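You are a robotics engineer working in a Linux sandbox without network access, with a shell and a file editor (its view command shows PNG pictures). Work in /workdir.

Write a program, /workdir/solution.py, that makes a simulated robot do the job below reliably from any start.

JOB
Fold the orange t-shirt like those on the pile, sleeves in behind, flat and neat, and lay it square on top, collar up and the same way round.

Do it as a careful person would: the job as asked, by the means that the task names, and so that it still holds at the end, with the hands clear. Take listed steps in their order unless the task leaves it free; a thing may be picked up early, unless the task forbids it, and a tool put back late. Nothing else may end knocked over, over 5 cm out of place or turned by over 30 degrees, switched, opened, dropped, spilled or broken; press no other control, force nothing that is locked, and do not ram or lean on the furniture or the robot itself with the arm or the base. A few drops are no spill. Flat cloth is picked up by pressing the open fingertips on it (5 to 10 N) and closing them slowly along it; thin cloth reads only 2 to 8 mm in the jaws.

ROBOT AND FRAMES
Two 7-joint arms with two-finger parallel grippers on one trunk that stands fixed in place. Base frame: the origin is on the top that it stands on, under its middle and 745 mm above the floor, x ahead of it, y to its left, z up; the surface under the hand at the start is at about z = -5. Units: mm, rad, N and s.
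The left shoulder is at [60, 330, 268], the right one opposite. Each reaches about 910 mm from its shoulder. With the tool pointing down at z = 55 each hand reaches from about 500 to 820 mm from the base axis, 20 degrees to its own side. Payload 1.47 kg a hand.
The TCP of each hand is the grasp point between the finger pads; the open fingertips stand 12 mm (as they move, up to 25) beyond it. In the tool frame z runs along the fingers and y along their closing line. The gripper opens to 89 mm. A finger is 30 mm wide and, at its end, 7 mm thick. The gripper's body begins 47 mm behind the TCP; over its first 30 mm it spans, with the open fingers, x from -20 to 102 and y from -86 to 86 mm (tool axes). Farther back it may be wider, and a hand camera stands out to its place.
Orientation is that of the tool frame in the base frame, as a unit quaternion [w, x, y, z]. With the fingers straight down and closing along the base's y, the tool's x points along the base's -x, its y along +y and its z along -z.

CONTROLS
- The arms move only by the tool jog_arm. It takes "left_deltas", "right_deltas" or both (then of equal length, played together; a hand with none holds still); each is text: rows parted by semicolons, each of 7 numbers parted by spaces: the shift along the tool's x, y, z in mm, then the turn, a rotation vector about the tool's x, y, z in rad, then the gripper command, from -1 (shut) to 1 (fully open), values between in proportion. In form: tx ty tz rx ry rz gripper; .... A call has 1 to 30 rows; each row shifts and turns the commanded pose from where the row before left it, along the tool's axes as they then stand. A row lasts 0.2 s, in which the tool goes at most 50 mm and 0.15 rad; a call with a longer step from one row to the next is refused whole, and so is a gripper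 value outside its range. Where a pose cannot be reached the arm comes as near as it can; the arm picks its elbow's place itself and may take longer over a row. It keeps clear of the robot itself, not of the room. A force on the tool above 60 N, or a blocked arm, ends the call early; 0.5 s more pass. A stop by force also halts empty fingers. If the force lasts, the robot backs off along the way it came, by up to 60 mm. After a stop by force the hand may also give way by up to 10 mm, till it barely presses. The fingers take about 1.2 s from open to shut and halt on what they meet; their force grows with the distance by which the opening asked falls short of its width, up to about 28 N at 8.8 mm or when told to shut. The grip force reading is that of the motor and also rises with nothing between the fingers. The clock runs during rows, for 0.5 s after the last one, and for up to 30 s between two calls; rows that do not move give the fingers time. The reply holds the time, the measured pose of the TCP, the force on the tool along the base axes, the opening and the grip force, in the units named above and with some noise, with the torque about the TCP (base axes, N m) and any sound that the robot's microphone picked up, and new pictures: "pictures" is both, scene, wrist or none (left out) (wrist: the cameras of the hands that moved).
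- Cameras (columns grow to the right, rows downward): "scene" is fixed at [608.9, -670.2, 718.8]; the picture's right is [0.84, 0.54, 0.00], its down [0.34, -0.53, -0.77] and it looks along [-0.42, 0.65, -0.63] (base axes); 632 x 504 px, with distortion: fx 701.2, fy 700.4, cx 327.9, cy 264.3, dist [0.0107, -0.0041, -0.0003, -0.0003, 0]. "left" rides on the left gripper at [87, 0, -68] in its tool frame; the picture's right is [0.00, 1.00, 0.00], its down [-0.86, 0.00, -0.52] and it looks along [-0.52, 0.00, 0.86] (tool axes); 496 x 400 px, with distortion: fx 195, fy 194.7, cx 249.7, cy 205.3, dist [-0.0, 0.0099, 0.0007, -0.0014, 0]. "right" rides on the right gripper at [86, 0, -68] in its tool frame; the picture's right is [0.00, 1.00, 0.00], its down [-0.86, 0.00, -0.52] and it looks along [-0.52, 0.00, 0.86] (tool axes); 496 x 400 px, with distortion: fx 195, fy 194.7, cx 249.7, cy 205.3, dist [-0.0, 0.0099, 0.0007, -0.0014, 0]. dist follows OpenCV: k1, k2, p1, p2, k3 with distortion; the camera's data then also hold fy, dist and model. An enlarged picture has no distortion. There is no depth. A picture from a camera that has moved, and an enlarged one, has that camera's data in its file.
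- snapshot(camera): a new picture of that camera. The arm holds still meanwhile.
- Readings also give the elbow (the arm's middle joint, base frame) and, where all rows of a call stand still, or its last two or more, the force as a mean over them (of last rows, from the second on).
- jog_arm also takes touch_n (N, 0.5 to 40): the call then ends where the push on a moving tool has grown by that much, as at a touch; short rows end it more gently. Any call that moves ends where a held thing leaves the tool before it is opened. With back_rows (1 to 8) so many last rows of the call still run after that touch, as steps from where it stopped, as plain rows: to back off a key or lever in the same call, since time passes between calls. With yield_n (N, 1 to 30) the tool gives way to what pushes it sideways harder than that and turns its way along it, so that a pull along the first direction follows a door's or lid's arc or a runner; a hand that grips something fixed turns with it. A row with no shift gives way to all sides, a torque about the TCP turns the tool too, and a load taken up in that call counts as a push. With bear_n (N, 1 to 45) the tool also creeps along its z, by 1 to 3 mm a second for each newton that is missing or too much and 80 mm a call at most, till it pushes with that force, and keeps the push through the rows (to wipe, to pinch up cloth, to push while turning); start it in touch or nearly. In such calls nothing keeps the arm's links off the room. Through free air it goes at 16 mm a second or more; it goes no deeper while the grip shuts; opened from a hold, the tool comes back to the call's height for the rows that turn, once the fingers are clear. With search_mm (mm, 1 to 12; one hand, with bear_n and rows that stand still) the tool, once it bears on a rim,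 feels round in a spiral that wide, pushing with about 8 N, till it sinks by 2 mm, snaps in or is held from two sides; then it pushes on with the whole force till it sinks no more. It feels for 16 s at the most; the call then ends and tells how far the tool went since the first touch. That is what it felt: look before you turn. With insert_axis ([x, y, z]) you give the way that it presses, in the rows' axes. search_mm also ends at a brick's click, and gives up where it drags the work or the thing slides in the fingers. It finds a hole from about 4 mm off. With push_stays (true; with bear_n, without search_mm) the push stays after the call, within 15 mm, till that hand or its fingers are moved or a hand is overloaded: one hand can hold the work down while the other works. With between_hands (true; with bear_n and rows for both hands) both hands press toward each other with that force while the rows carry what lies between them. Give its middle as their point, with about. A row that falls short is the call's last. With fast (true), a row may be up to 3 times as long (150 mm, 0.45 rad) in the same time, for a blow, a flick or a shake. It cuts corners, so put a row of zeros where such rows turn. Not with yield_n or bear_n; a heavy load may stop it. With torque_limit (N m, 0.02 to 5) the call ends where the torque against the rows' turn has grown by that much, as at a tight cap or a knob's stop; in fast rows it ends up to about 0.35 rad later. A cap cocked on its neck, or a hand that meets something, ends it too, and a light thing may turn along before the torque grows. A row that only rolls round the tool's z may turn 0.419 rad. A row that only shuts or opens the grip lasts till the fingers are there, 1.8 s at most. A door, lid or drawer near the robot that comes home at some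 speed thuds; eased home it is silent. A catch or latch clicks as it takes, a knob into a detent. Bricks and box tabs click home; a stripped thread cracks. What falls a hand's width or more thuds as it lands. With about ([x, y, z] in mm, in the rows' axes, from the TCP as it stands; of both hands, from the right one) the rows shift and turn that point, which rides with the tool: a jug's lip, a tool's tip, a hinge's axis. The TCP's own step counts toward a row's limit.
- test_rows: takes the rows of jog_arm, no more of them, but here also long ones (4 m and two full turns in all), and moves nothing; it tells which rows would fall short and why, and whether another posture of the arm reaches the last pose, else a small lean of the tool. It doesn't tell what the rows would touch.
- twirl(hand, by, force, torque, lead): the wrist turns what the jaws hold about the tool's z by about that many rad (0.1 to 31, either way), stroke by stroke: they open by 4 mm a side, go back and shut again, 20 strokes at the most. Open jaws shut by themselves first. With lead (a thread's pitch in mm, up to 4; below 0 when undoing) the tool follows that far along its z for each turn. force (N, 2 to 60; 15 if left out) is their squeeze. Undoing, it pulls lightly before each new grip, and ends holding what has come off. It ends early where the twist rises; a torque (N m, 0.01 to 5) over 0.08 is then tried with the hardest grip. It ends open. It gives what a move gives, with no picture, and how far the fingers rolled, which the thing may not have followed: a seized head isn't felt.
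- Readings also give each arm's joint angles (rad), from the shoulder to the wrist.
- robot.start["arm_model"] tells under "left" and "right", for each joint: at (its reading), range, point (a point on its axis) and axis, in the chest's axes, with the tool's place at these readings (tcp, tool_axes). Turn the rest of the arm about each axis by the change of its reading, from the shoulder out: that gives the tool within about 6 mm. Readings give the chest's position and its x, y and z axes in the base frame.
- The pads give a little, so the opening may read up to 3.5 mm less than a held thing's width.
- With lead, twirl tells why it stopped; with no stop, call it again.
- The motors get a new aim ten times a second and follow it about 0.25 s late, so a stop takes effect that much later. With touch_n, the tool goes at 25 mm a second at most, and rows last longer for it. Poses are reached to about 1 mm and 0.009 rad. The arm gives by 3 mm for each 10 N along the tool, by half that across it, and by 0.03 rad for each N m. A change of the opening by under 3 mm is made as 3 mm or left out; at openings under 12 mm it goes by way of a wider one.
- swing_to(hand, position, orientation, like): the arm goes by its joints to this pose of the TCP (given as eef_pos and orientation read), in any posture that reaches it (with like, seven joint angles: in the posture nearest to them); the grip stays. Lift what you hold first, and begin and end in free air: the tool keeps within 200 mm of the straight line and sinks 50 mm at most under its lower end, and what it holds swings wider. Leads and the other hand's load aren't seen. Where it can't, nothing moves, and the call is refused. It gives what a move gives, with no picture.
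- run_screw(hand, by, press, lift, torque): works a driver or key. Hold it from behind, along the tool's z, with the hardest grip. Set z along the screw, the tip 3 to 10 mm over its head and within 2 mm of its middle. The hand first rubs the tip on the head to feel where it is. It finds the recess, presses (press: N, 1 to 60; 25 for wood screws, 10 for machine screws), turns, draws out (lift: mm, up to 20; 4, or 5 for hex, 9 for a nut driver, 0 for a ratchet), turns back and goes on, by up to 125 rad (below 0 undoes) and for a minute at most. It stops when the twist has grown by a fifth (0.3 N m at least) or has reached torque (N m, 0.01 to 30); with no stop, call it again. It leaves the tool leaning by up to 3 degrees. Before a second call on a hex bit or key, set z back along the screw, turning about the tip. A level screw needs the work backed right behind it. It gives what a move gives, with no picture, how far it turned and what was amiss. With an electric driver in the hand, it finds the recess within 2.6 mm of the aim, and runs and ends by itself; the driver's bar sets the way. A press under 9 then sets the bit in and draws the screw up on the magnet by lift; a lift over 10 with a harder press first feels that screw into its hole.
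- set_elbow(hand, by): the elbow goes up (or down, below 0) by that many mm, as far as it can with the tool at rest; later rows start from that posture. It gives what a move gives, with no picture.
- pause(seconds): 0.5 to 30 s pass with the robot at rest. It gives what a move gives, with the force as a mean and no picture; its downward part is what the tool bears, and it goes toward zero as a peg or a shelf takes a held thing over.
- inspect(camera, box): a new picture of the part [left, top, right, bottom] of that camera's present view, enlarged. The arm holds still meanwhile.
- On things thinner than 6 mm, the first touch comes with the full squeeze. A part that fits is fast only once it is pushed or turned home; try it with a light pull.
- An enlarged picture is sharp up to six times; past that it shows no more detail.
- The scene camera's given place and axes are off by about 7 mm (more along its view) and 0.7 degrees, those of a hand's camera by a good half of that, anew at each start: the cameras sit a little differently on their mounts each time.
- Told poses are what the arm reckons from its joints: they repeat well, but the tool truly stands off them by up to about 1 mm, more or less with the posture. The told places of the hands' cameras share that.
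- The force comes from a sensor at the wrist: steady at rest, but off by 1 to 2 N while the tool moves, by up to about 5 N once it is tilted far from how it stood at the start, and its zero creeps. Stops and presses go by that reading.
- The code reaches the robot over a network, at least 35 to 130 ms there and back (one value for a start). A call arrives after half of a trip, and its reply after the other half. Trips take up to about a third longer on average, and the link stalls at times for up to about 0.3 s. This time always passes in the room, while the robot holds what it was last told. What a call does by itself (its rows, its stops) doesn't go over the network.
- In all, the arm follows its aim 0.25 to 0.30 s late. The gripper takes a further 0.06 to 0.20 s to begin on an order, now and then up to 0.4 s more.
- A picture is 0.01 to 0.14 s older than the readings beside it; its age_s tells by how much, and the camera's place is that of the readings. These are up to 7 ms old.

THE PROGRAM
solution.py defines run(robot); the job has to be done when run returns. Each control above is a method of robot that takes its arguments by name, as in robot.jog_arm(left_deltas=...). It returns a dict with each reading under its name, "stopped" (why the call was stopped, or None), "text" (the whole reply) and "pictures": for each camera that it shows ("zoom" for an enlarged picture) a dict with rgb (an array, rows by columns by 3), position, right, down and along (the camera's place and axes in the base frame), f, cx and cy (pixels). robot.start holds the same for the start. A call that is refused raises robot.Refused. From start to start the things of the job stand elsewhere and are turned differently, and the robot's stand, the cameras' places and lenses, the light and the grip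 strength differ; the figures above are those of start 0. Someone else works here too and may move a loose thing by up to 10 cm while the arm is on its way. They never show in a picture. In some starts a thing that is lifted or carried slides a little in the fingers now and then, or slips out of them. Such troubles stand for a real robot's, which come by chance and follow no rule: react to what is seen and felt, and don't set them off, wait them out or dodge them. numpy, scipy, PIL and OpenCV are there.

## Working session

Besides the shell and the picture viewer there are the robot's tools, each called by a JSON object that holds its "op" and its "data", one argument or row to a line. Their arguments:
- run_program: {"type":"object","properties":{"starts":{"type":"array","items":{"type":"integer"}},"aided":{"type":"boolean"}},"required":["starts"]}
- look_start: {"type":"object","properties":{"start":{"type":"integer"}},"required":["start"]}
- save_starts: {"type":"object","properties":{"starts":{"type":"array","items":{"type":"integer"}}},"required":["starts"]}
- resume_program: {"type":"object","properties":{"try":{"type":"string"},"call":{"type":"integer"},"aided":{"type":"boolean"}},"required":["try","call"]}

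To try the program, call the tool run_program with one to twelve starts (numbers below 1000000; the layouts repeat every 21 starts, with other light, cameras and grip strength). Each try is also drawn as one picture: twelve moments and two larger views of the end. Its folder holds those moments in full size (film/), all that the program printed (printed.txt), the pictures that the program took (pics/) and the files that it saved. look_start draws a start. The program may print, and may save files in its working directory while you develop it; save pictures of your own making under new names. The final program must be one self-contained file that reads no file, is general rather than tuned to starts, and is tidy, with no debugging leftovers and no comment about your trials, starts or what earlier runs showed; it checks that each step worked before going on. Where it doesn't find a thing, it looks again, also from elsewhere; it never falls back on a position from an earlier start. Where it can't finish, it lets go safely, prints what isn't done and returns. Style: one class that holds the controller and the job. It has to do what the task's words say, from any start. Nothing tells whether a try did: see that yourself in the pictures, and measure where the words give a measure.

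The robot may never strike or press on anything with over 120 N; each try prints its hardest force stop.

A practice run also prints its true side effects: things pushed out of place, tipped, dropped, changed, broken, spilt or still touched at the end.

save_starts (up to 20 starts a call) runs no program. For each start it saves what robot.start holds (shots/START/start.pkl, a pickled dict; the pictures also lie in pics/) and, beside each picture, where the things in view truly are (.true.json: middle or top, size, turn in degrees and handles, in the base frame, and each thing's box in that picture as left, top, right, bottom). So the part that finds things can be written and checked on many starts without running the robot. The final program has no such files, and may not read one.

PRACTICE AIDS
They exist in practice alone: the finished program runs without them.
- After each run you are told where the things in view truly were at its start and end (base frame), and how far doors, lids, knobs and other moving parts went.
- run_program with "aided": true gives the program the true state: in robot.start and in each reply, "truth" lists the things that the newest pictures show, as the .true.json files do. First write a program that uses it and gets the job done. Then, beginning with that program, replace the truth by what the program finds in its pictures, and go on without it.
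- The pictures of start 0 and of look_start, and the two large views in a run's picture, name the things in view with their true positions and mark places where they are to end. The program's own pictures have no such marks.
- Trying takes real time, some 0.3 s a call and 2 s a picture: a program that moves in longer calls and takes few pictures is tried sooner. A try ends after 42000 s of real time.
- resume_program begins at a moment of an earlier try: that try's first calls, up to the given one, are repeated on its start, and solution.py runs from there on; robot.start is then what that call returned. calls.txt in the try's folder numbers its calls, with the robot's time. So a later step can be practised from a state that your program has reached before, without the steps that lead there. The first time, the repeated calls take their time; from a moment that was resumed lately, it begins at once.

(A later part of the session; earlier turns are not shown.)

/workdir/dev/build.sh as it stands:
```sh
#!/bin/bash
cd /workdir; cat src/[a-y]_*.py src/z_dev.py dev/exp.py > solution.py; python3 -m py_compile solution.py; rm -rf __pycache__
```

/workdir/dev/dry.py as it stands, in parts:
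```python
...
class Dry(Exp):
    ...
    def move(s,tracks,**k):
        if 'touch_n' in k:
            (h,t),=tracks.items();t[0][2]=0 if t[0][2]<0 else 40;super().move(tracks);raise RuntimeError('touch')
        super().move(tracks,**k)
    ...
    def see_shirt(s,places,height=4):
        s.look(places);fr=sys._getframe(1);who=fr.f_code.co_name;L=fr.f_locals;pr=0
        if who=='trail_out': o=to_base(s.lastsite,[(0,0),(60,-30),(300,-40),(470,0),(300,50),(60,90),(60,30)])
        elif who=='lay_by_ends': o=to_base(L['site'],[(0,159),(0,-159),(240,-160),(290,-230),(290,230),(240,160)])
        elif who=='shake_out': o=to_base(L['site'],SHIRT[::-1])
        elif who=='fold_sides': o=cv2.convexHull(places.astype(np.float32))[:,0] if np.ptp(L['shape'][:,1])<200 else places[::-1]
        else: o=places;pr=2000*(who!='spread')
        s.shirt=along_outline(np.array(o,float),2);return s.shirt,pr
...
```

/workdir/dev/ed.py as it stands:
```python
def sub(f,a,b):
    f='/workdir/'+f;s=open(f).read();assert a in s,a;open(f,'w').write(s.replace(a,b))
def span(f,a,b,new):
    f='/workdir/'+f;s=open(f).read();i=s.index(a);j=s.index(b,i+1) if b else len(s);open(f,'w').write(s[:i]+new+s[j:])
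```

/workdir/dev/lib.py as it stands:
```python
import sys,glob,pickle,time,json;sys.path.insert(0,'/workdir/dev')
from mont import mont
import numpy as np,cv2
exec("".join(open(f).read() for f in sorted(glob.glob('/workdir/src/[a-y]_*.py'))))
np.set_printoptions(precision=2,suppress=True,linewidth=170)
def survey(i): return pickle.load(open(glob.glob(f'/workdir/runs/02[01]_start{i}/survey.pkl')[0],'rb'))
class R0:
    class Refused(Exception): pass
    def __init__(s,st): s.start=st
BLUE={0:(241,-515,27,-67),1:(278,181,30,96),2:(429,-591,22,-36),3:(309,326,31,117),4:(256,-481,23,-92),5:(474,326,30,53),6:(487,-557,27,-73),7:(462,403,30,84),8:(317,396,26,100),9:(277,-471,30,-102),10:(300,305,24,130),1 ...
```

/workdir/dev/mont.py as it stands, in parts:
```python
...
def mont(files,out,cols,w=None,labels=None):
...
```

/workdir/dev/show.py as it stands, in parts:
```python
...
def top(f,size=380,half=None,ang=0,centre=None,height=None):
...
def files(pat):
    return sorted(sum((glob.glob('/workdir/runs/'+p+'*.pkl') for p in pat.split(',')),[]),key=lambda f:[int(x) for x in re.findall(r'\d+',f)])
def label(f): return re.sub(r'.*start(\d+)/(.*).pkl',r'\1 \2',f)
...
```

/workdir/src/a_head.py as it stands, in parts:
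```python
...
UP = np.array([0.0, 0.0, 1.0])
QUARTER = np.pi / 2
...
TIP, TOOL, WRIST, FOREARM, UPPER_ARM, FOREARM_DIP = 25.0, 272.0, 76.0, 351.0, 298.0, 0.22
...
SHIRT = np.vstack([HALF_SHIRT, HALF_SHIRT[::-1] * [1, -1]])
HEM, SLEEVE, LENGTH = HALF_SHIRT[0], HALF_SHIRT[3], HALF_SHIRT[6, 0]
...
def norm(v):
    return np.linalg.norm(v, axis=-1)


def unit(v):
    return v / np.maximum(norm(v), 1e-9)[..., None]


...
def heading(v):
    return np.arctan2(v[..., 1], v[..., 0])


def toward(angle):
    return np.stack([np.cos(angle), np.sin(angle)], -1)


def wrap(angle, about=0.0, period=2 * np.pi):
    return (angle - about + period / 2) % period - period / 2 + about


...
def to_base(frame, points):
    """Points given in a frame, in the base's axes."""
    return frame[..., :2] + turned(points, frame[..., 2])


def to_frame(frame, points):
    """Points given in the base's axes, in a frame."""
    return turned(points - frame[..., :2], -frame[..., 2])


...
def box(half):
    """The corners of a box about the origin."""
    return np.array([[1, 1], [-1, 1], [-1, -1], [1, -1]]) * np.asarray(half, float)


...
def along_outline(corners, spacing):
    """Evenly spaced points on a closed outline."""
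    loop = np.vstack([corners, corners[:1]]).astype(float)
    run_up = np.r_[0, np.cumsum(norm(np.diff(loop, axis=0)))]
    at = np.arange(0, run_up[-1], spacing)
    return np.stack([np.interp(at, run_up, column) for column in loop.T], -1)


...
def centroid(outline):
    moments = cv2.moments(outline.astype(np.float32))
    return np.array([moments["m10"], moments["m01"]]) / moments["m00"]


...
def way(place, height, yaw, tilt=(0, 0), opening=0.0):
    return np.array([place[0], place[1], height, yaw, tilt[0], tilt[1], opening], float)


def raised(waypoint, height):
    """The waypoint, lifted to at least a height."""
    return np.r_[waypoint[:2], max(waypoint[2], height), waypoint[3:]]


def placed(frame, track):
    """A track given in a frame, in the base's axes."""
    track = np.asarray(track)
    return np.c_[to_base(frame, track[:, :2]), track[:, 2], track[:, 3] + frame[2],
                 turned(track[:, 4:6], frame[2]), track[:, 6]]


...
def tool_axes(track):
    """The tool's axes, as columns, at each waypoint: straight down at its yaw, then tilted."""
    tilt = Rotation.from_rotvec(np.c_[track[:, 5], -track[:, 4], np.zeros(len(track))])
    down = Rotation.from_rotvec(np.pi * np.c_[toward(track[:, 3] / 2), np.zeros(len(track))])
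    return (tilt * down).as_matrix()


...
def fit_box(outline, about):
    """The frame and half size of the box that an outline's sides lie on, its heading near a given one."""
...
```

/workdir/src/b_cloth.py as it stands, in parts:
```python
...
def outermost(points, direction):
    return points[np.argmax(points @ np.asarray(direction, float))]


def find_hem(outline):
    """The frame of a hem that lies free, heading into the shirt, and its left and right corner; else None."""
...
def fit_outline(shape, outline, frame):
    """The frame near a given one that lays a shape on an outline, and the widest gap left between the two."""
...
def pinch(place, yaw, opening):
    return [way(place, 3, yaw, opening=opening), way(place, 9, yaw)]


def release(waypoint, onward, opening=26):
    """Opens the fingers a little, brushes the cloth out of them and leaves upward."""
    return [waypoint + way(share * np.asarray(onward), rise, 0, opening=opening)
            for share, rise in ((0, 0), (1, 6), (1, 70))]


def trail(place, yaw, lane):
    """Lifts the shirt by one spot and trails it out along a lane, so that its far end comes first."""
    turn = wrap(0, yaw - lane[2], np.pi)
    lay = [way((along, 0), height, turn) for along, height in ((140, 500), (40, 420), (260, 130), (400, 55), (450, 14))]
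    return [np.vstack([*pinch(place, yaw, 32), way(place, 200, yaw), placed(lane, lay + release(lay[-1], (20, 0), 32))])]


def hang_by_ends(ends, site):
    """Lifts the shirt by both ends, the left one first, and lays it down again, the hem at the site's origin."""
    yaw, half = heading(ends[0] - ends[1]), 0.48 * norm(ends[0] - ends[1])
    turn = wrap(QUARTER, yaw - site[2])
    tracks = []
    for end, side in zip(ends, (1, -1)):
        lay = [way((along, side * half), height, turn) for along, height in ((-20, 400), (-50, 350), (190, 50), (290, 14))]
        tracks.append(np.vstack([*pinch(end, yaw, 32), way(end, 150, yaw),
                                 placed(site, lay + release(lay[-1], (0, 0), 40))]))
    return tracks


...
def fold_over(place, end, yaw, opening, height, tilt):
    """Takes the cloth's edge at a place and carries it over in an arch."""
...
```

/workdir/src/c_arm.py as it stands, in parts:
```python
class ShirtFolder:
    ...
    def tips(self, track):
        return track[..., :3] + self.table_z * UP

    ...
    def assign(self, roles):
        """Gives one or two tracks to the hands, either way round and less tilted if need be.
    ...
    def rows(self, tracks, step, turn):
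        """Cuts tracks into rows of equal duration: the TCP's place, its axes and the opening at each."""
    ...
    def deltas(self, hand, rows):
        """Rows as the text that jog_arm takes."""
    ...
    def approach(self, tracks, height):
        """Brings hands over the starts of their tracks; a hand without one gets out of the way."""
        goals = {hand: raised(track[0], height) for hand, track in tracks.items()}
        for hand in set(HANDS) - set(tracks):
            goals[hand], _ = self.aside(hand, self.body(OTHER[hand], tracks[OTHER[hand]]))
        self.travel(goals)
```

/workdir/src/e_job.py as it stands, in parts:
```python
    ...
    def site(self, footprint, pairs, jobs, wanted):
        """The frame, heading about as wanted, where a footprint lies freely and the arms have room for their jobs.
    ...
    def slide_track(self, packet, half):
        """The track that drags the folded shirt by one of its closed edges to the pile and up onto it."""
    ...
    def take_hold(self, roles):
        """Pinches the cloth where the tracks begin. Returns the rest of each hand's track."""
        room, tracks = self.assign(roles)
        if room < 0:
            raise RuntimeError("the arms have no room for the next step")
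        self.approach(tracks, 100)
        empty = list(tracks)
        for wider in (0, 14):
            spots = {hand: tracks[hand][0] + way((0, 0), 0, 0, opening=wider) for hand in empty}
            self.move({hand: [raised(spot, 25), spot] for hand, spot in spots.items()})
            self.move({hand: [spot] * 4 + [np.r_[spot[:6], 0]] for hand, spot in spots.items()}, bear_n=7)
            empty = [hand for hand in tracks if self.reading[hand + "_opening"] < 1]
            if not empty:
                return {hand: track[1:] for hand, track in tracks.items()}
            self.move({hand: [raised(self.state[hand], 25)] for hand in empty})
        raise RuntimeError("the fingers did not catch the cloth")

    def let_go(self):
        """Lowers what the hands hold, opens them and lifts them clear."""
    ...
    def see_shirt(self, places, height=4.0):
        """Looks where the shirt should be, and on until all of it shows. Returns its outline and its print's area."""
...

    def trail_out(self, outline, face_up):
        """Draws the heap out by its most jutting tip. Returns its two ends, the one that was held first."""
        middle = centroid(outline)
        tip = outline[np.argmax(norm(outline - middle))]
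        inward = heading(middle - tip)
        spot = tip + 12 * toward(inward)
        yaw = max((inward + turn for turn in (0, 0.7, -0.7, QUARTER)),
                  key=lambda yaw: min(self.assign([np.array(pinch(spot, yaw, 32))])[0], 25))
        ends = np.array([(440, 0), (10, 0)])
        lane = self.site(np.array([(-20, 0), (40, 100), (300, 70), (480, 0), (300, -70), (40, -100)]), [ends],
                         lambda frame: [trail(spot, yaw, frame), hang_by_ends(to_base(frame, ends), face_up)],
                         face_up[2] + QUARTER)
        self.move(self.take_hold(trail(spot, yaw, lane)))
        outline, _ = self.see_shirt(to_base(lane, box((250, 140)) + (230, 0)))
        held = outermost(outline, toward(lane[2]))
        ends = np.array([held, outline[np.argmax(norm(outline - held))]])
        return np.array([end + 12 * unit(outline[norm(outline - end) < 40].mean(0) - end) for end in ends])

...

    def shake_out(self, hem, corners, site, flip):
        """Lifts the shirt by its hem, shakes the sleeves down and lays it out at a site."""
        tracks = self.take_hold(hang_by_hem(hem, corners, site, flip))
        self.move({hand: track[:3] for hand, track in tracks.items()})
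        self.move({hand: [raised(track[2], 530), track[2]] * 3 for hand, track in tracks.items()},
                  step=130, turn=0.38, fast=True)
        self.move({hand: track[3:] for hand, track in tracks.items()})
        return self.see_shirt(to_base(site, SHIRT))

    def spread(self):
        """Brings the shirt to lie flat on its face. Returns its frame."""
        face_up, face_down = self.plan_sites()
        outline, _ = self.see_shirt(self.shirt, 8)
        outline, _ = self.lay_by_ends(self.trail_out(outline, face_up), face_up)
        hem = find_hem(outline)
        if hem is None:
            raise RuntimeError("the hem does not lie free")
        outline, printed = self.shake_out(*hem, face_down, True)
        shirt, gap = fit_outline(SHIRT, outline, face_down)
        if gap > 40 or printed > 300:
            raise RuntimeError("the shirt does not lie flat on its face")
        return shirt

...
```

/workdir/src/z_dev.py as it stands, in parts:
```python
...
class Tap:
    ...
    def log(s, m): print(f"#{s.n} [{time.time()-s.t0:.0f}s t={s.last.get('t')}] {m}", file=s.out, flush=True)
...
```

View /workdir/dev/m.png

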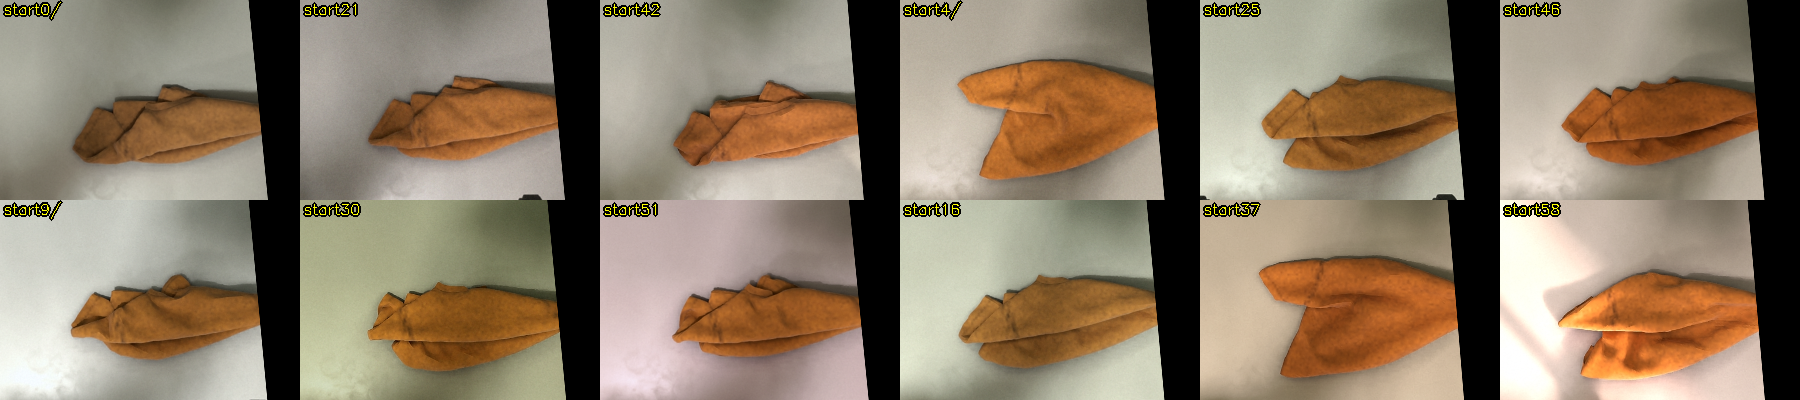

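```bash
cd /workdir && python3 - <<'EOF'
import sys;sys.path.insert(0,'dev')
from ed import *
span('src/b_cloth.py','def trail(','def hang_by_ends','''def trail(place, yaw, lane, turn):
    """Lifts the shirt by one spot, turns it and trails it out along a lane, so that its far end comes first."""
    lay = [way((along, 0), height, yaw + turn - lane[2])
           for along, height in ((140, 530), (40, 420), (260, 130), (400, 55), (450, 14))]
    return [np.vstack([*pinch(place, yaw, 28), way(place, 200, yaw), placed(lane, lay + release(lay[-1], (20, 0), 32))])]


''')
span('src/e_job.py','    def trail_out(','    def shake_out','''    def trail_out(self, face_up):
        """Draws the heap out by its most jutting tip. Returns its two ends, the one that was held first."""
        middle = centroid(self.shirt)
        tip = self.shirt[np.argmax(norm(self.shirt - middle))]
        inward = heading(middle - tip)
        spot = tip + 12 * toward(inward)
        yaw = max((inward + turn for turn in (0, 0.7, -0.7, QUARTER)),
                  key=lambda yaw: min(self.assign([np.array(pinch(spot, yaw, 32))])[0], 25))
        ends = np.array([(440, 0), (10, 0)])

        def jobs(frame):
            return [trail(spot, yaw, frame, wrap(frame[2] - inward - 1.7)), hang_by_ends(to_base(frame, ends), face_up)]

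        lane = self.site(np.array([(-20, 0), (40, 100), (300, 70), (480, 0), (300, -70), (40, -100)]), [ends], jobs,
                         face_up[2] + QUARTER)
        self.move(self.take_hold(jobs(lane)[0]))
        outline, _ = self.see_shirt(to_base(lane, box((250, 140)) + (230, 0)))
        held = outermost(outline, toward(lane[2]))
        return [held, outline[np.argmax(norm(outline - held))]]

    def free_hem(self, ends, site):
        """Hangs the shirt by two of its tips, and by others in turn, till they are the sleeves and the hem falls free."""
        for exchanged in (1, 0, 1):
            spots = np.array([end + 10 * unit(self.shirt[norm(self.shirt - end) < 40].mean(0) - end) for end in ends])
            self.move(self.take_hold(hang_by_ends(spots, site)))
            outline, _ = self.see_shirt(to_base(site, [(-40, 200), (330, 260), (330, -260), (-40, -200)]))
            hem = find_hem(outline)
            if hem is not None:
                return hem
            ends = [outermost(outline, toward(site[2] + 1.1 * side)) for side in (1, -1)]
            ends[exchanged] = outermost(outline, -toward(site[2]))
        raise RuntimeError("the hem does not come free")

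''')
span('src/e_job.py','        outline, _ = self.see_shirt(self.shirt, 8)','        outline, printed = self.shake_out','''        self.see_shirt(self.shirt, 8)
        hem = self.free_hem(self.trail_out(face_up), face_up)
''')
sub('src/e_job.py','''            self.move({hand: [raised(self.state[hand], 25)] for hand in empty})
''','''            self.move({hand: release(self.state[hand], (0, 0))[:2] for hand in empty})
''')
sub('src/e_job.py','if room < 0:','if room < -15:')
sub('src/b_cloth.py','*pinch(end, yaw, 32)','*pinch(end, yaw, 28)')
EOF
cat > dev/exp.py <<'EOF'
P = {}
def lay_by_hem(site, half=145.0):
    lay = [[way((LENGTH + 25, across), 420, QUARTER), way((130, across), 75, QUARTER),
            way((10, across), 14, QUARTER, (0.5 * P["tilt"], 0))] for across in (half, -half)]
    return [placed(site, [way((LENGTH - 50, track[0][1]), 460, QUARTER), *track, *release(track[-1], (-20, 0))])
            for track in lay]
def side_tracks(shirt, points, side, crease, v):
    corner, sleeve = outermost(points, (-1, side)), outermost(points, (0.3, side))
    along = corner[0] + v.get("along", 14)
    edge = side * (side * points[np.abs(points[:, 0] - along) < 3, 1]).max()
    yaws = v.get("yaw", (0, 0))
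    spots = [np.array([along, edge - side * (2 + 4 * abs(np.sin(yaws[0])))]), sleeve + (-4, -5 * side)]
    return [placed(shirt, fold_over(spot, spot * (1, -1) + (0, 2 * crease + 8 * side), yaw, 22, 14, 0.55 * P["tilt"]))
            for spot, yaw in zip(spots, yaws)]
def down_tracks(shirt, shoulders, v):
    out = []
    for spot in shoulders:
        side = np.sign(spot[1]); yaw = QUARTER + side * v.get("twist", 0); draw = np.array([v.get("draw", 0), 0])
        spot = spot - (v.get("din", 12), 0)
        t = fold_over(spot + draw, np.array([v.get("dend", 22), spot[1]]) + draw, yaw, v.get("op", 50), 22, 0.4 * P["tilt"])
        t[0, :2] = spot; t[:, 5] = -v.get("splay", 0.15) * side
        out.append(placed(shirt, t))
    return out
STARTS = [4, 25, 46, 67, 88, 109, 9, 30, 51, 72, 93, 114]
SIDES = [({}, {}), ({}, {}), (dict(along=80), dict(along=80)), (dict(along=120), dict(along=120)),
         (dict(yaw=(QUARTER, QUARTER)),) * 2, (dict(yaw=(.8, .8)),) * 2, (dict(one=(0, 1)),) * 2, (dict(one=(1, 0)),) * 2,
         (dict(one=(0, 1), along=80),) * 2, (dict(yaw=(-.8, -.8), along=60),) * 2, (dict(one=(0, 1), along=130),) * 2, (dict(yaw=(QUARTER, QUARTER), along=70),) * 2]
DOWN = [dict(y=80), dict(y=80), dict(y=80, twist=.6), dict(y=80, twist=-.6), dict(y=70, draw=40), dict(y=80, splay=0),
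        dict(y=0, din=22, op=80, dend=40), dict(y=80, twist=1.0, splay=.2), dict(y=70), dict(y=0, din=8, op=40, dend=35), dict(y=80, op=40), dict(y=80, op=36, din=8)]
SLIDE = [dict(op=56, i=6), dict(op=44, i=2), dict(op=70, i=12), dict(op=56, i=6, h=(25, 20, 12)), dict(op=56, i=6, h=(80, 60, 16)), dict(op=56, i=6, press=4),
         dict(op=50, i=12, yaw=0), dict(op=56, i=6, tilt=0), dict(op=70, i=12, press=8), dict(op=56, i=6, tilt=2), dict(op=88, i=20, tilt=2), dict(op=36, i=14, yaw=0)]
class Exp(Dev):
    def vary(s, n):
        k = STARTS.index(n)
        P.update(tilt=[1, 0][k % 2], sides=SIDES[k], down=DOWN[k], slide=SLIDE[k])
        s.robot.log(str(P))
        if k == 0 and type(s.robot.r).__name__ != "Mock":
            for goal in ({"left": way((380, -200), 100, s.state["left"][3]), "right": way((380, -230), 100, s.state["right"][3])},
                         {"left": way((60, 0), 60, s.state["left"][3])}, {"left": way((200, 330), 10, -1)}, {"left": way((240, 330), 10, -1)}):
                try: s.robot.log(s.robot.r.test_rows(**{h + "_deltas": s.deltas(h, [(s.tips(w) + TIP * UP, tool_axes(w[None])[0], 30)]) for h, w in goal.items()})["text"])
                except Exception as e: s.robot.log(repr(e))
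    def spread(s):
        for _ in range(2):
            try: return super().spread()
            except RuntimeError as e: s.robot.log(f"RETRY {e}"); s.let_go()
        raise RuntimeError("not spread")
    def fold_sides(s, shirt):
        shape = along_outline(SHIRT, 4)
        for side, v in zip((1, -1), P["sides"]):
            roles = side_tracks(shirt, to_frame(shirt, s.shirt), side, side * s.pile_half[1], v)
            if "one" in v:
                s.move(s.take_hold([roles[v["one"][0]]]), step=35)
                s.see_shirt(to_base(shirt, shape), 8)
                if v["one"][0] == 0 or (side * to_frame(shirt, s.shirt)[:, 1]).max() > 120:
                    roles = side_tracks(shirt, to_frame(shirt, s.shirt), side, side * s.pile_half[1], v)
                    s.move(s.take_hold([roles[v["one"][1]]]), step=35)
            else:
                if s.assign(roles)[0] < -15: s.robot.log("FALLBACK side"); roles = side_tracks(shirt, to_frame(shirt, s.shirt), side, side * s.pile_half[1], {})
                s.move(s.take_hold(roles), step=35)
            shape = shape[side * shape[:, 1] < s.pile_half[1]]
            outline, _ = s.see_shirt(to_base(shirt, shape), 8)
            shirt, gap = fit_outline(shape, outline, shirt); s.robot.log(f"gap {gap:.0f}")
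        return shirt
    def fold_in_half(s, shirt):
        points, v = to_frame(shirt, s.shirt), P["down"]
        sh = lambda y: np.array([(points[np.abs(points[:, 1] - a) < 3, 0].max(), a) for a in ((y, -y) if y else (0,))])
        roles = down_tracks(shirt, sh(v["y"]), v)
        if s.assign(roles)[0] < -15: s.robot.log("FALLBACK down"); roles = down_tracks(shirt, sh(80), {})
        s.move(s.take_hold(roles), step=40)
        outline, printed = s.see_shirt(to_base(shirt, box(s.pile_half) + (110, 0)), 14)
        return fit_box(outline, shirt[2] + np.pi)
    def stack(s, packet, half):
        v = P["slide"]
        if "press" in v:
            turn = wrap(s.pile[2] - packet[2]); turn += np.sign(turn) * .3
            _, tr = s.assign([np.array([way(packet, 24, packet[2] + QUARTER, opening=89), way(packet, 24, packet[2] + QUARTER + turn, opening=89)])])
            s.approach(tr, 100); (h, t), = tr.items()
            s.move({h: t[:1]}); s.move({h: [t[0]] * 6 + [t[1]]}, bear_n=v["press"])
            outline, _ = s.see_shirt(s.shirt, 14); packet, half = fit_box(outline, packet[2] + .7 * turn)
        t = s.slide_track(packet, half); n = len(t)
        out = unit(t[0, :2] - packet[:2]); t[0, :2] -= (v["i"] - 6) * out; t[0, 6] = v["op"]
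        t[n - 4:, :2] += (22 - v["i"]) * unit(t[n - 4, :2] - s.pile[:2])
        if "h" in v: t[n - 6:, 2] += np.r_[v["h"], [v["h"][2]] * 3] - np.r_[45, 35, [16] * 4]
        t[:, 4:6] *= v.get("tilt", 1)
        if "yaw" in v: t[:, 3] += QUARTER
        s.move(s.take_hold([t]), step=30)
        s.see_shirt(to_base(s.pile, box(s.pile_half)), s.pile_height + 10)
EOF
bash dev/build.sh; python3 dev/dry.py 4 46 88 9 30 51 114 109 2>&1 | tail -20; grep -c FALLB /tmp/mock/start{4,46,88,9,30,51,114,109}/log.txt
```

```text
call 33 collision -1.3328500909934462 {'left': array([ 441., -225.,  220.]), 'right': array([162., -22., 220.])}
4 FAILED not spread ['spread']
call 33 collision -1.3328500909934462 {'left': array([ 441., -225.,  220.]), 'right': array([162., -22., 220.])}
46 FAILED not spread ['spread']
call 33 collision -1.3328500909934462 {'left': array([ 441., -225.,  220.]), 'right': array([162., -22., 220.])}
88 FAILED not spread ['spread']
9 FAILED not spread ['spread']
30 FAILED not spread ['spread']
51 FAILED not spread ['spread']
114 FAILED not spread ['spread']
call 28 collision -0.35783230396059196 {'right': array([100., 210.,  82.])}
call 30 collision -1.1931452260149769 {'right': array([100., 210.,  67.])}
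109 FAILED not spread ['spread']
/tmp/mock/start4/log.txt:0
/tmp/mock/start46/log.txt:0
/tmp/mock/start88/log.txt:0
/tmp/mock/start9/log.txt:0
/tmp/mock/start30/log.txt:0
/tmp/mock/start51/log.txt:0
/tmp/mock/start114/log.txt:0
/tmp/mock/start109/log.txt:0
```

```bash
cd /workdir && sed -i "s/who=='lay_by_ends'/who=='free_hem'/" dev/dry.py; (python3 dev/dry.py 4 46 88 109 67 2>&1 | tail -20) & python3 dev/dry.py 9 30 51 114 72 2>&1 | tail -20; wait; grep FALLB /tmp/mock/start{4,46,88,9,30,51,114,109,67,72}/log.txt
```

```text
4 ok 141.9 51 8 ['57', '24', '32', '36', '24', '34', '60']
46 ok 142.5 51 8 ['57', '24', '32', '36', '24', '38', '60']
call 41 collision -0.39850259613770334 {'left': array([219., -71., 144.]), 'right': array([ 316., -180.,  120.])}
88 ok 146.7 51 8 ['57', '24', '32', '16', '24', '17', '60']
call 31 collision -8.420628068559068 {'left': array([585., 291., 120.]), 'right': array([253., 337., 120.])}
call 32 collision -2.598411072492951 {'left': array([585., 291.,  82.]), 'right': array([253., 337.,  83.])}
109 ok 153.8 56 8 ['28', '6', '20', '1', '33', '13', '60']
call 31 collision -5.643089701215175 {'left': array([585., 291., 120.]), 'right': array([352., 299., 120.])}
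call 34 collision -3.0763783043500723 {'left': array([488.,  62., 105.]), 'right': array([310., 198.,  65.])}
67 ok 142.5 51 8 ['28', '6', '20', '-10', '57', '44', '66']
9 ok 163.7 61 10 ['57', '36', '12', '33', '57', '36', '48', '14', '69']
30 ok 166.1 61 7 ['57', '36', '33', '57', '35', '25', '57', '46', '69']
call 52 collision -19.882619518169676 {'left': array([573., 174., 120.]), 'right': array([601.,  32., 120.])}
call 53 collision -19.97666899250879 {'left': array([573., 174.,  82.]), 'right': array([601.,  32.,  82.])}
51 ok 180.9 67 10 ['57', '36', '12', '53', '57', '57', '48', '-3', '30']
114 ok 143.1 51 7 ['57', '36', '33', '44', '25', '44', '69']
72 ok 139.7 51 7 ['57', '36', '33', '55', '2', '57', '69']
/tmp/mock/start88/log.txt:#41 [7s t=100.3] FALLBACK side
/tmp/mock/start114/log.txt:#41 [6s t=98.7] FALLBACK side
```

{"op": "run_program", "data": {
  "starts": [4,25,46,67,88,109,9,30,51,72,93,114],
  "aided": true
}}

```text
start 4: the program ran to its end; ended at 209 s after 72 calls; force stops 0; side effects: none; picture: runs/024_start4/film.png
truly, at the start (base frame, mm): orange t-shirt middle [266.0, -110.0, 18.0], its own corners (two of the hem, then the upper outer ends) [[285.0, -113.0, -7.0], [241.0, -63.0, -7.0], [212.0, -32.0, -3.0], [345.0, -170.0, -7.0]], the middle of its top edge [244.0, 3.0, -6.0], 24% lying open; folded blue t-shirt middle [256.0, -481.0, 23.0], turned -92.0 degrees; folded green t-shirt middle [267.0, -477.0, 2.0], turned -95.0 degrees
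truly, at the end (base frame, mm): orange t-shirt middle [353.0, -10.0, 0.0], its own corners (two of the hem, then the upper outer ends) [[316.0, 245.0, 0.0], [118.0, 46.0, -3.0], [276.0, -111.0, -7.0], [592.0, 47.0, 8.0]], the middle of its top edge [439.0, -151.0, 20.0], 78% lying open
failed: RuntimeError('not spread')

start 25: the program ran to its end; ended at 215 s after 71 calls; force stops 0; side effects: none; picture: runs/024_start25/film.png
truly, at the start (base frame, mm): orange t-shirt middle [266.0, -110.0, 18.0], its own corners (two of the hem, then the upper outer ends) [[285.0, -113.0, -7.0], [241.0, -63.0, -7.0], [212.0, -32.0, -3.0], [345.0, -170.0, -7.0]], the middle of its top edge [244.0, 3.0, -6.0], 24% lying open; folded blue t-shirt middle [256.0, -481.0, 23.0], turned -92.0 degrees; folded green t-shirt middle [267.0, -477.0, 2.0], turned -95.0 degrees
truly, at the end (base frame, mm): orange t-shirt middle [329.0, 142.0, 3.0], its own corners (two of the hem, then the upper outer ends) [[432.0, -92.0, -5.0], [544.0, 207.0, 4.0], [259.0, 333.0, 10.0], [131.0, 64.0, 2.0]], the middle of its top edge [296.0, 200.0, 22.0], 63% lying open
failed: RuntimeError('not spread')

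start 46: the program ran to its end; ended at 238 s after 75 calls; force stops 0; side effects: none; picture: runs/024_start46/film.png
truly, at the start (base frame, mm): orange t-shirt middle [266.0, -110.0, 18.0], its own corners (two of the hem, then the upper outer ends) [[285.0, -113.0, -7.0], [241.0, -63.0, -7.0], [212.0, -32.0, -3.0], [345.0, -170.0, -7.0]], the middle of its top edge [244.0, 3.0, -6.0], 24% lying open; folded blue t-shirt middle [256.0, -481.0, 23.0], turned -92.0 degrees; folded green t-shirt middle [267.0, -477.0, 2.0], turned -95.0 degrees
truly, at the end (base frame, mm): orange t-shirt middle [365.0, -59.0, 26.0], its own corners (two of the hem, then the upper outer ends) [[360.0, 0.0, 12.0], [313.0, -30.0, 75.0], [276.0, -129.0, -6.0], [392.0, -85.0, -7.0]], the middle of its top edge [343.0, 1.0, -6.0], 19% lying open
failed: RuntimeError('not spread')

start 67: the program ran to its end; ended at 183 s after 64 calls; force stops 0; side effects: none; picture: runs/024_start67/film.png
truly, at the start (base frame, mm): orange t-shirt middle [266.0, -110.0, 18.0], its own corners (two of the hem, then the upper outer ends) [[285.0, -113.0, -7.0], [241.0, -63.0, -7.0], [212.0, -32.0, -3.0], [345.0, -170.0, -7.0]], the middle of its top edge [244.0, 3.0, -6.0], 24% lying open; folded blue t-shirt middle [256.0, -481.0, 23.0], turned -92.0 degrees; folded green t-shirt middle [267.0, -477.0, 2.0], turned -95.0 degrees
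truly, at the end (base frame, mm): orange t-shirt middle [394.0, 63.0, -1.0], its own corners (two of the hem, then the upper outer ends) [[149.0, 172.0, 6.0], [212.0, -90.0, -3.0], [562.0, -93.0, 1.0], [452.0, 17.0, 12.0]], the middle of its top edge [553.0, 127.0, 5.0], 67% lying open
failed: RuntimeError('not spread')

start 88: the program ran to its end; ended at 217 s after 73 calls; force stops 0; side effects: none; picture: runs/024_start88/film.png
truly, at the start (base frame, mm): orange t-shirt middle [266.0, -110.0, 18.0], its own corners (two of the hem, then the upper outer ends) [[285.0, -113.0, -7.0], [241.0, -63.0, -7.0], [212.0, -32.0, -3.0], [345.0, -170.0, -7.0]], the middle of its top edge [244.0, 3.0, -6.0], 24% lying open; folded blue t-shirt middle [256.0, -481.0, 23.0], turned -92.0 degrees; folded green t-shirt middle [267.0, -477.0, 2.0], turned -95.0 degrees
truly, at the end (base frame, mm): orange t-shirt middle [226.0, -421.0, 40.0], its own corners (two of the hem, then the upper outer ends) [[251.0, -239.0, 11.0], [324.0, -285.0, 6.0], [221.0, -469.0, 83.0], [248.0, -457.0, 51.0]], the middle of its top edge [266.0, -536.0, 50.0], 32% lying open

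start 109: the program ran to its end; ended at 194 s after 65 calls; force stops 0; side effects: none; picture: runs/024_start109/film.png
truly, at the start (base frame, mm): orange t-shirt middle [266.0, -110.0, 18.0], its own corners (two of the hem, then the upper outer ends) [[285.0, -113.0, -7.0], [241.0, -63.0, -7.0], [212.0, -32.0, -3.0], [345.0, -170.0, -7.0]], the middle of its top edge [244.0, 3.0, -6.0], 24% lying open; folded blue t-shirt middle [256.0, -481.0, 23.0], turned -92.0 degrees; folded green t-shirt middle [267.0, -477.0, 2.0], turned -95.0 degrees
truly, at the end (base frame, mm): orange t-shirt middle [363.0, 34.0, 4.0], its own corners (two of the hem, then the upper outer ends) [[104.0, 116.0, 6.0], [263.0, -139.0, -5.0], [566.0, 28.0, -5.0], [417.0, -40.0, 22.0]], the middle of its top edge [517.0, 180.0, 6.0], 55% lying open; folded blue t-shirt middle [256.0, -481.0, 23.0], turned -92.0 degrees; folded green t-shirt middle [267.0, -477.0, 2.0], turned -95.0 degrees
failed: RuntimeError('not spread')

start 9: the program ran to its end; ended at 176 s after 60 calls; force stops 0; side effects: none; picture: runs/024_start9/film.png
truly, at the start (base frame, mm): orange t-shirt middle [240.0, -14.0, 24.0], its own corners (two of the hem, then the upper outer ends) [[258.0, -7.0, 0.0], [195.0, 14.0, 0.0], [154.0, 26.0, 4.0], [339.0, -25.0, 0.0]], the middle of its top edge [164.0, 72.0, 0.0], 24% lying open; folded blue t-shirt middle [277.0, -471.0, 30.0], turned -102.0 degrees; folded green t-shirt middle [287.0, -474.0, 9.0], turned -105.0 degrees
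truly, at the end (base frame, mm): orange t-shirt middle [370.0, -54.0, 7.0], its own corners (two of the hem, then the upper outer ends) [[232.0, 180.0, 8.0], [127.0, -76.0, 1.0], [376.0, -233.0, 0.0], [401.0, -118.0, 7.0]], the middle of its top edge [535.0, -72.0, 0.0], 66% lying open
failed: RuntimeError('not spread')

start 30: the program ran to its end; ended at 222 s after 77 calls; force stops 0; side effects: none; picture: runs/024_start30/film.png
truly, at the start (base frame, mm): orange t-shirt middle [240.0, -14.0, 24.0], its own corners (two of the hem, then the upper outer ends) [[258.0, -7.0, 0.0], [195.0, 14.0, 0.0], [154.0, 26.0, 4.0], [339.0, -25.0, 0.0]], the middle of its top edge [164.0, 72.0, 0.0], 24% lying open; folded blue t-shirt middle [277.0, -471.0, 30.0], turned -102.0 degrees; folded green t-shirt middle [287.0, -474.0, 9.0], turned -105.0 degrees
truly, at the end (base frame, mm): orange t-shirt middle [270.0, -479.0, 33.0], its own corners (two of the hem, then the upper outer ends) [[347.0, -418.0, 2.0], [275.0, -530.0, 50.0], [326.0, -462.0, 25.0], [317.0, -516.0, 45.0]], the middle of its top edge [391.0, -530.0, 23.0], 31% lying open

start 51: the program ran to its end; ended at 212 s after 68 calls; force stops 0; side effects: none; picture: runs/024_start51/film.png
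truly, at the start (base frame, mm): orange t-shirt middle [240.0, -14.0, 24.0], its own corners (two of the hem, then the upper outer ends) [[258.0, -7.0, 0.0], [195.0, 14.0, 0.0], [154.0, 26.0, 4.0], [339.0, -25.0, 0.0]], the middle of its top edge [164.0, 72.0, 0.0], 24% lying open; folded blue t-shirt middle [277.0, -471.0, 30.0], turned -102.0 degrees; folded green t-shirt middle [287.0, -474.0, 9.0], turned -105.0 degrees
truly, at the end (base frame, mm): orange t-shirt middle [376.0, 9.0, 6.0], its own corners (two of the hem, then the upper outer ends) [[388.0, 228.0, 23.0], [616.0, 119.0, 7.0], [417.0, -179.0, 16.0], [180.0, -20.0, 10.0]], the middle of its top edge [265.0, -157.0, 2.0], 83% lying open
failed: RuntimeError('not spread')

start 72: the program ran to its end; ended at 155 s after 48 calls; force stops 0; side effects: wh tee is still touched; picture: runs/024_start72/film.png
truly, at the start (base frame, mm): orange t-shirt middle [240.0, -14.0, 24.0], its own corners (two of the hem, then the upper outer ends) [[258.0, -7.0, 0.0], [195.0, 14.0, 0.0], [154.0, 26.0, 4.0], [339.0, -25.0, 0.0]], the middle of its top edge [164.0, 72.0, 0.0], 24% lying open; folded blue t-shirt middle [277.0, -471.0, 30.0], turned -102.0 degrees; folded green t-shirt middle [287.0, -474.0, 9.0], turned -105.0 degrees
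truly, at the end (base frame, mm): orange t-shirt middle [340.0, 36.0, 8.0], its own corners (two of the hem, then the upper outer ends) [[367.0, 278.0, 13.0], [528.0, 161.0, 7.0], [254.0, -38.0, 28.0], [148.0, 36.0, 61.0]], the middle of its top edge [269.0, -141.0, 1.0], 65% lying open
failed: RuntimeError('stopped in row 4 (left hand): the held thing left the tool; the commanded pose is now the measured one')

start 93: the program ran to its end; ended at 219 s after 69 calls; force stops 0; side effects: none; picture: runs/024_start93/film.png
truly, at the start (base frame, mm): orange t-shirt middle [240.0, -14.0, 24.0], its own corners (two of the hem, then the upper outer ends) [[258.0, -7.0, 0.0], [195.0, 14.0, 0.0], [154.0, 26.0, 4.0], [339.0, -25.0, 0.0]], the middle of its top edge [164.0, 72.0, 0.0], 24% lying open; folded blue t-shirt middle [278.0, -470.0, 30.0], turned -102.0 degrees; folded green t-shirt middle [287.0, -474.0, 9.0], turned -105.0 degrees
truly, at the end (base frame, mm): orange t-shirt middle [346.0, 9.0, 9.0], its own corners (two of the hem, then the upper outer ends) [[577.0, 38.0, 4.0], [442.0, -217.0, 8.0], [312.0, -24.0, 8.0], [319.0, 231.0, 16.0]], the middle of its top edge [245.0, 66.0, 0.0], 65% lying open
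failed: RuntimeError('not spread')

start 114: the program ran to its end; ended at 214 s after 69 calls; force stops 0; side effects: none; picture: runs/024_start114/film.png
truly, at the start (base frame, mm): orange t-shirt middle [240.0, -14.0, 24.0], its own corners (two of the hem, then the upper outer ends) [[258.0, -7.0, 0.0], [195.0, 14.0, 0.0], [154.0, 26.0, 4.0], [339.0, -25.0, 0.0]], the middle of its top edge [164.0, 72.0, 0.0], 24% lying open; folded blue t-shirt middle [277.0, -471.0, 30.0], turned -102.0 degrees; folded green t-shirt middle [287.0, -474.0, 9.0], turned -105.0 degrees
truly, at the end (base frame, mm): orange t-shirt middle [350.0, -15.0, 6.0], its own corners (two of the hem, then the upper outer ends) [[162.0, 44.0, 28.0], [318.0, 224.0, 7.0], [584.0, 50.0, 13.0], [358.0, -40.0, 4.0]], the middle of its top edge [464.0, -174.0, 0.0], 75% lying open
failed: RuntimeError('not spread')
```

```bash
cd /workdir; head -12 runs/024_start4/log.txt | cut -c1-420; grep -h RETRY runs/024_*/log.txt | cut -c1-120; cat > dev/rows.py <<'EOF'
"""python3 dev/rows.py RUN size half names [starts]: one row per start"""
import sys;sys.path.insert(0,'/workdir/dev')
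from show import *
run,size,half,names=sys.argv[1],int(sys.argv[2]),float(sys.argv[3]) or None,sys.argv[4].split(',')
R=[]
for n in sys.argv[5:] or sorted((d.split('start')[-1] for d in glob.glob(f'/workdir/runs/{run}_start*')),key=int):
    F=files(','.join(f'{run}_start{n}/*{x}' for x in names))
    if F: R.append(F)
w=max(map(len,R));ims=[];L=[]
for F in R:
    ims+=[top(f,size,half)[0] for f in F]+[np.zeros((size,size,3),np.uint8)]*(w-len(F));L+=[label(f) for f in F]+['']*(w-len(F))
mont(ims,'/workdir/dev/m.png',w*max(1,2000//(w*size)),labels=L)
EOF
python3 dev/rows.py 024 180 320 trail,free,shake
```

```text
#0 [0s t=0.0] {'tilt': 1, 'sides': ({}, {}), 'down': {'y': 80}, 'slide': {'op': 56, 'i': 6}}
#0 [1s t=0.0] left hand would fall short: row 1 (row 1: the arm would meet the other arm; short by 38.0 mm and 0.0 rad; another posture of the arm reaches the last pose)
right hand would fall short: row 1 (row 1: the arm would meet the other arm; short by 19.0 mm and 0.0 rad; another posture of the arm reaches the last pose)
#0 [1s t=0.0] left hand would fall short: row 1 (row 1: the arm would meet the robot's body; short by 54.0 mm and 0.0 rad; no clear posture reaches the last pose from here; it does with the tool turned by [-0.524, 0.0, 0.0] rad about the base axes)
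#0 [1s t=0.0] left hand would fall short: row 1 (row 1: joint 2, 4 at its end (1 is at the shoulder); short by 47.0 mm and 0.227 rad; no clear posture reaches the last pose from here; it does with the tool turned by [-0.14, 0.227, 0.0] rad about the base axes)
#0 [2s t=0.0] every row is in reach
#1 [4s t=2.3]   move<survey<get_ready  382 84 470 o=88.7 F=-0 0 -0 j3=-0.0 j5=-0.0 j7=-1.9 | 433 -286 471 o=88.7 F=0 0 0 j3=-0.9 j5=-0.4 j7=-2.0
#2 [7s t=5.3]   move<survey<get_ready  383 83 470 o=88.7 F=-0 0 0 j3=0.0 j5=0.0 j7=-0.6 | 434 -287 470 o=88.7 F=0 0 0 j3=-0.7 j5=-0.2 j7=-0.9
#3 [9s t=8.3]   move<survey<get_ready  383 84 470 o=88.7 F=-0 0 0 j3=0.1 j5=0.0 j7=0.6 | 433 -287 470 o=88.7 F=0 -0 -0 j3=-0.5 j5=-0.2 j7=0.3
#4 [12s t=11.3]   move<survey<get_ready  383 83 470 o=88.7 F=-0 0 0 j3=0.2 j5=0.0 j7=1.9 | 433 -286 470 o=88.7 F=0 -0 0 j3=-0.4 j5=-0.1 j7=1.5
#5 [19s t=16.3]   move<travel<approach  426 53 50 o=0.0 F=0 -0 0 j3=0.1 j5=-0.0 j7=0.7 | 433 -287 440 o=88.7 F=0 -0 0 j3=-0.4 j5=-0.1 j7=1.5
#6 [22s t=19.5]   move<touch<get_ready STOP stopped in row 13 (left hand): the force on the tool changed by as much as was asked; the commanded pose now lies on the row's line, as far along as the tool got 425 52 17 o=0.0 F=-0 0 1 j3=0.1 j5=-0.1 j7=0.7 | 433 -287 440 o=88.7 F=0 -0 0 j3=-0.4 j5=-0.1 j7=1.5
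#41 [1146s t=None] RETRY the shirt does not lie flat on its face
#63 [1828s t=191.7] RETRY a move fell short
#41 [1180s t=None] RETRY the shirt does not lie flat on its face
#67 [2095s t=None] RETRY the arms have no room for the next step
#40 [1197s t=None] RETRY the shirt does not lie flat on its face
#69 [2126s t=None] RETRY the shirt does not lie flat on its face
#40 [1089s t=None] RETRY the shirt does not lie flat on its face
#66 [2031s t=None] RETRY the arms have no room for the next step
#41 [1182s t=None] RETRY the shirt does not lie flat on its face
#72 [2224s t=232.6] RETRY stopped in row 22 (right hand): the held thing left the tool; the commanded pose is now the me
#39 [1184s t=None] RETRY the shirt does not lie flat on its face
#66 [2140s t=None] RETRY the shirt does not lie flat on its face
#41 [1148s t=None] RETRY the shirt does not lie flat on its face
#62 [1852s t=None] RETRY the arms have no room for the next step
#39 [1108s t=None] RETRY the shirt does not lie flat on its face
#58 [1721s t=None] RETRY the arms have no room for the next step
#39 [1292s t=None] RETRY the shirt does not lie flat on its face
#67 [2240s t=None] RETRY the arms have no room for the next step
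```

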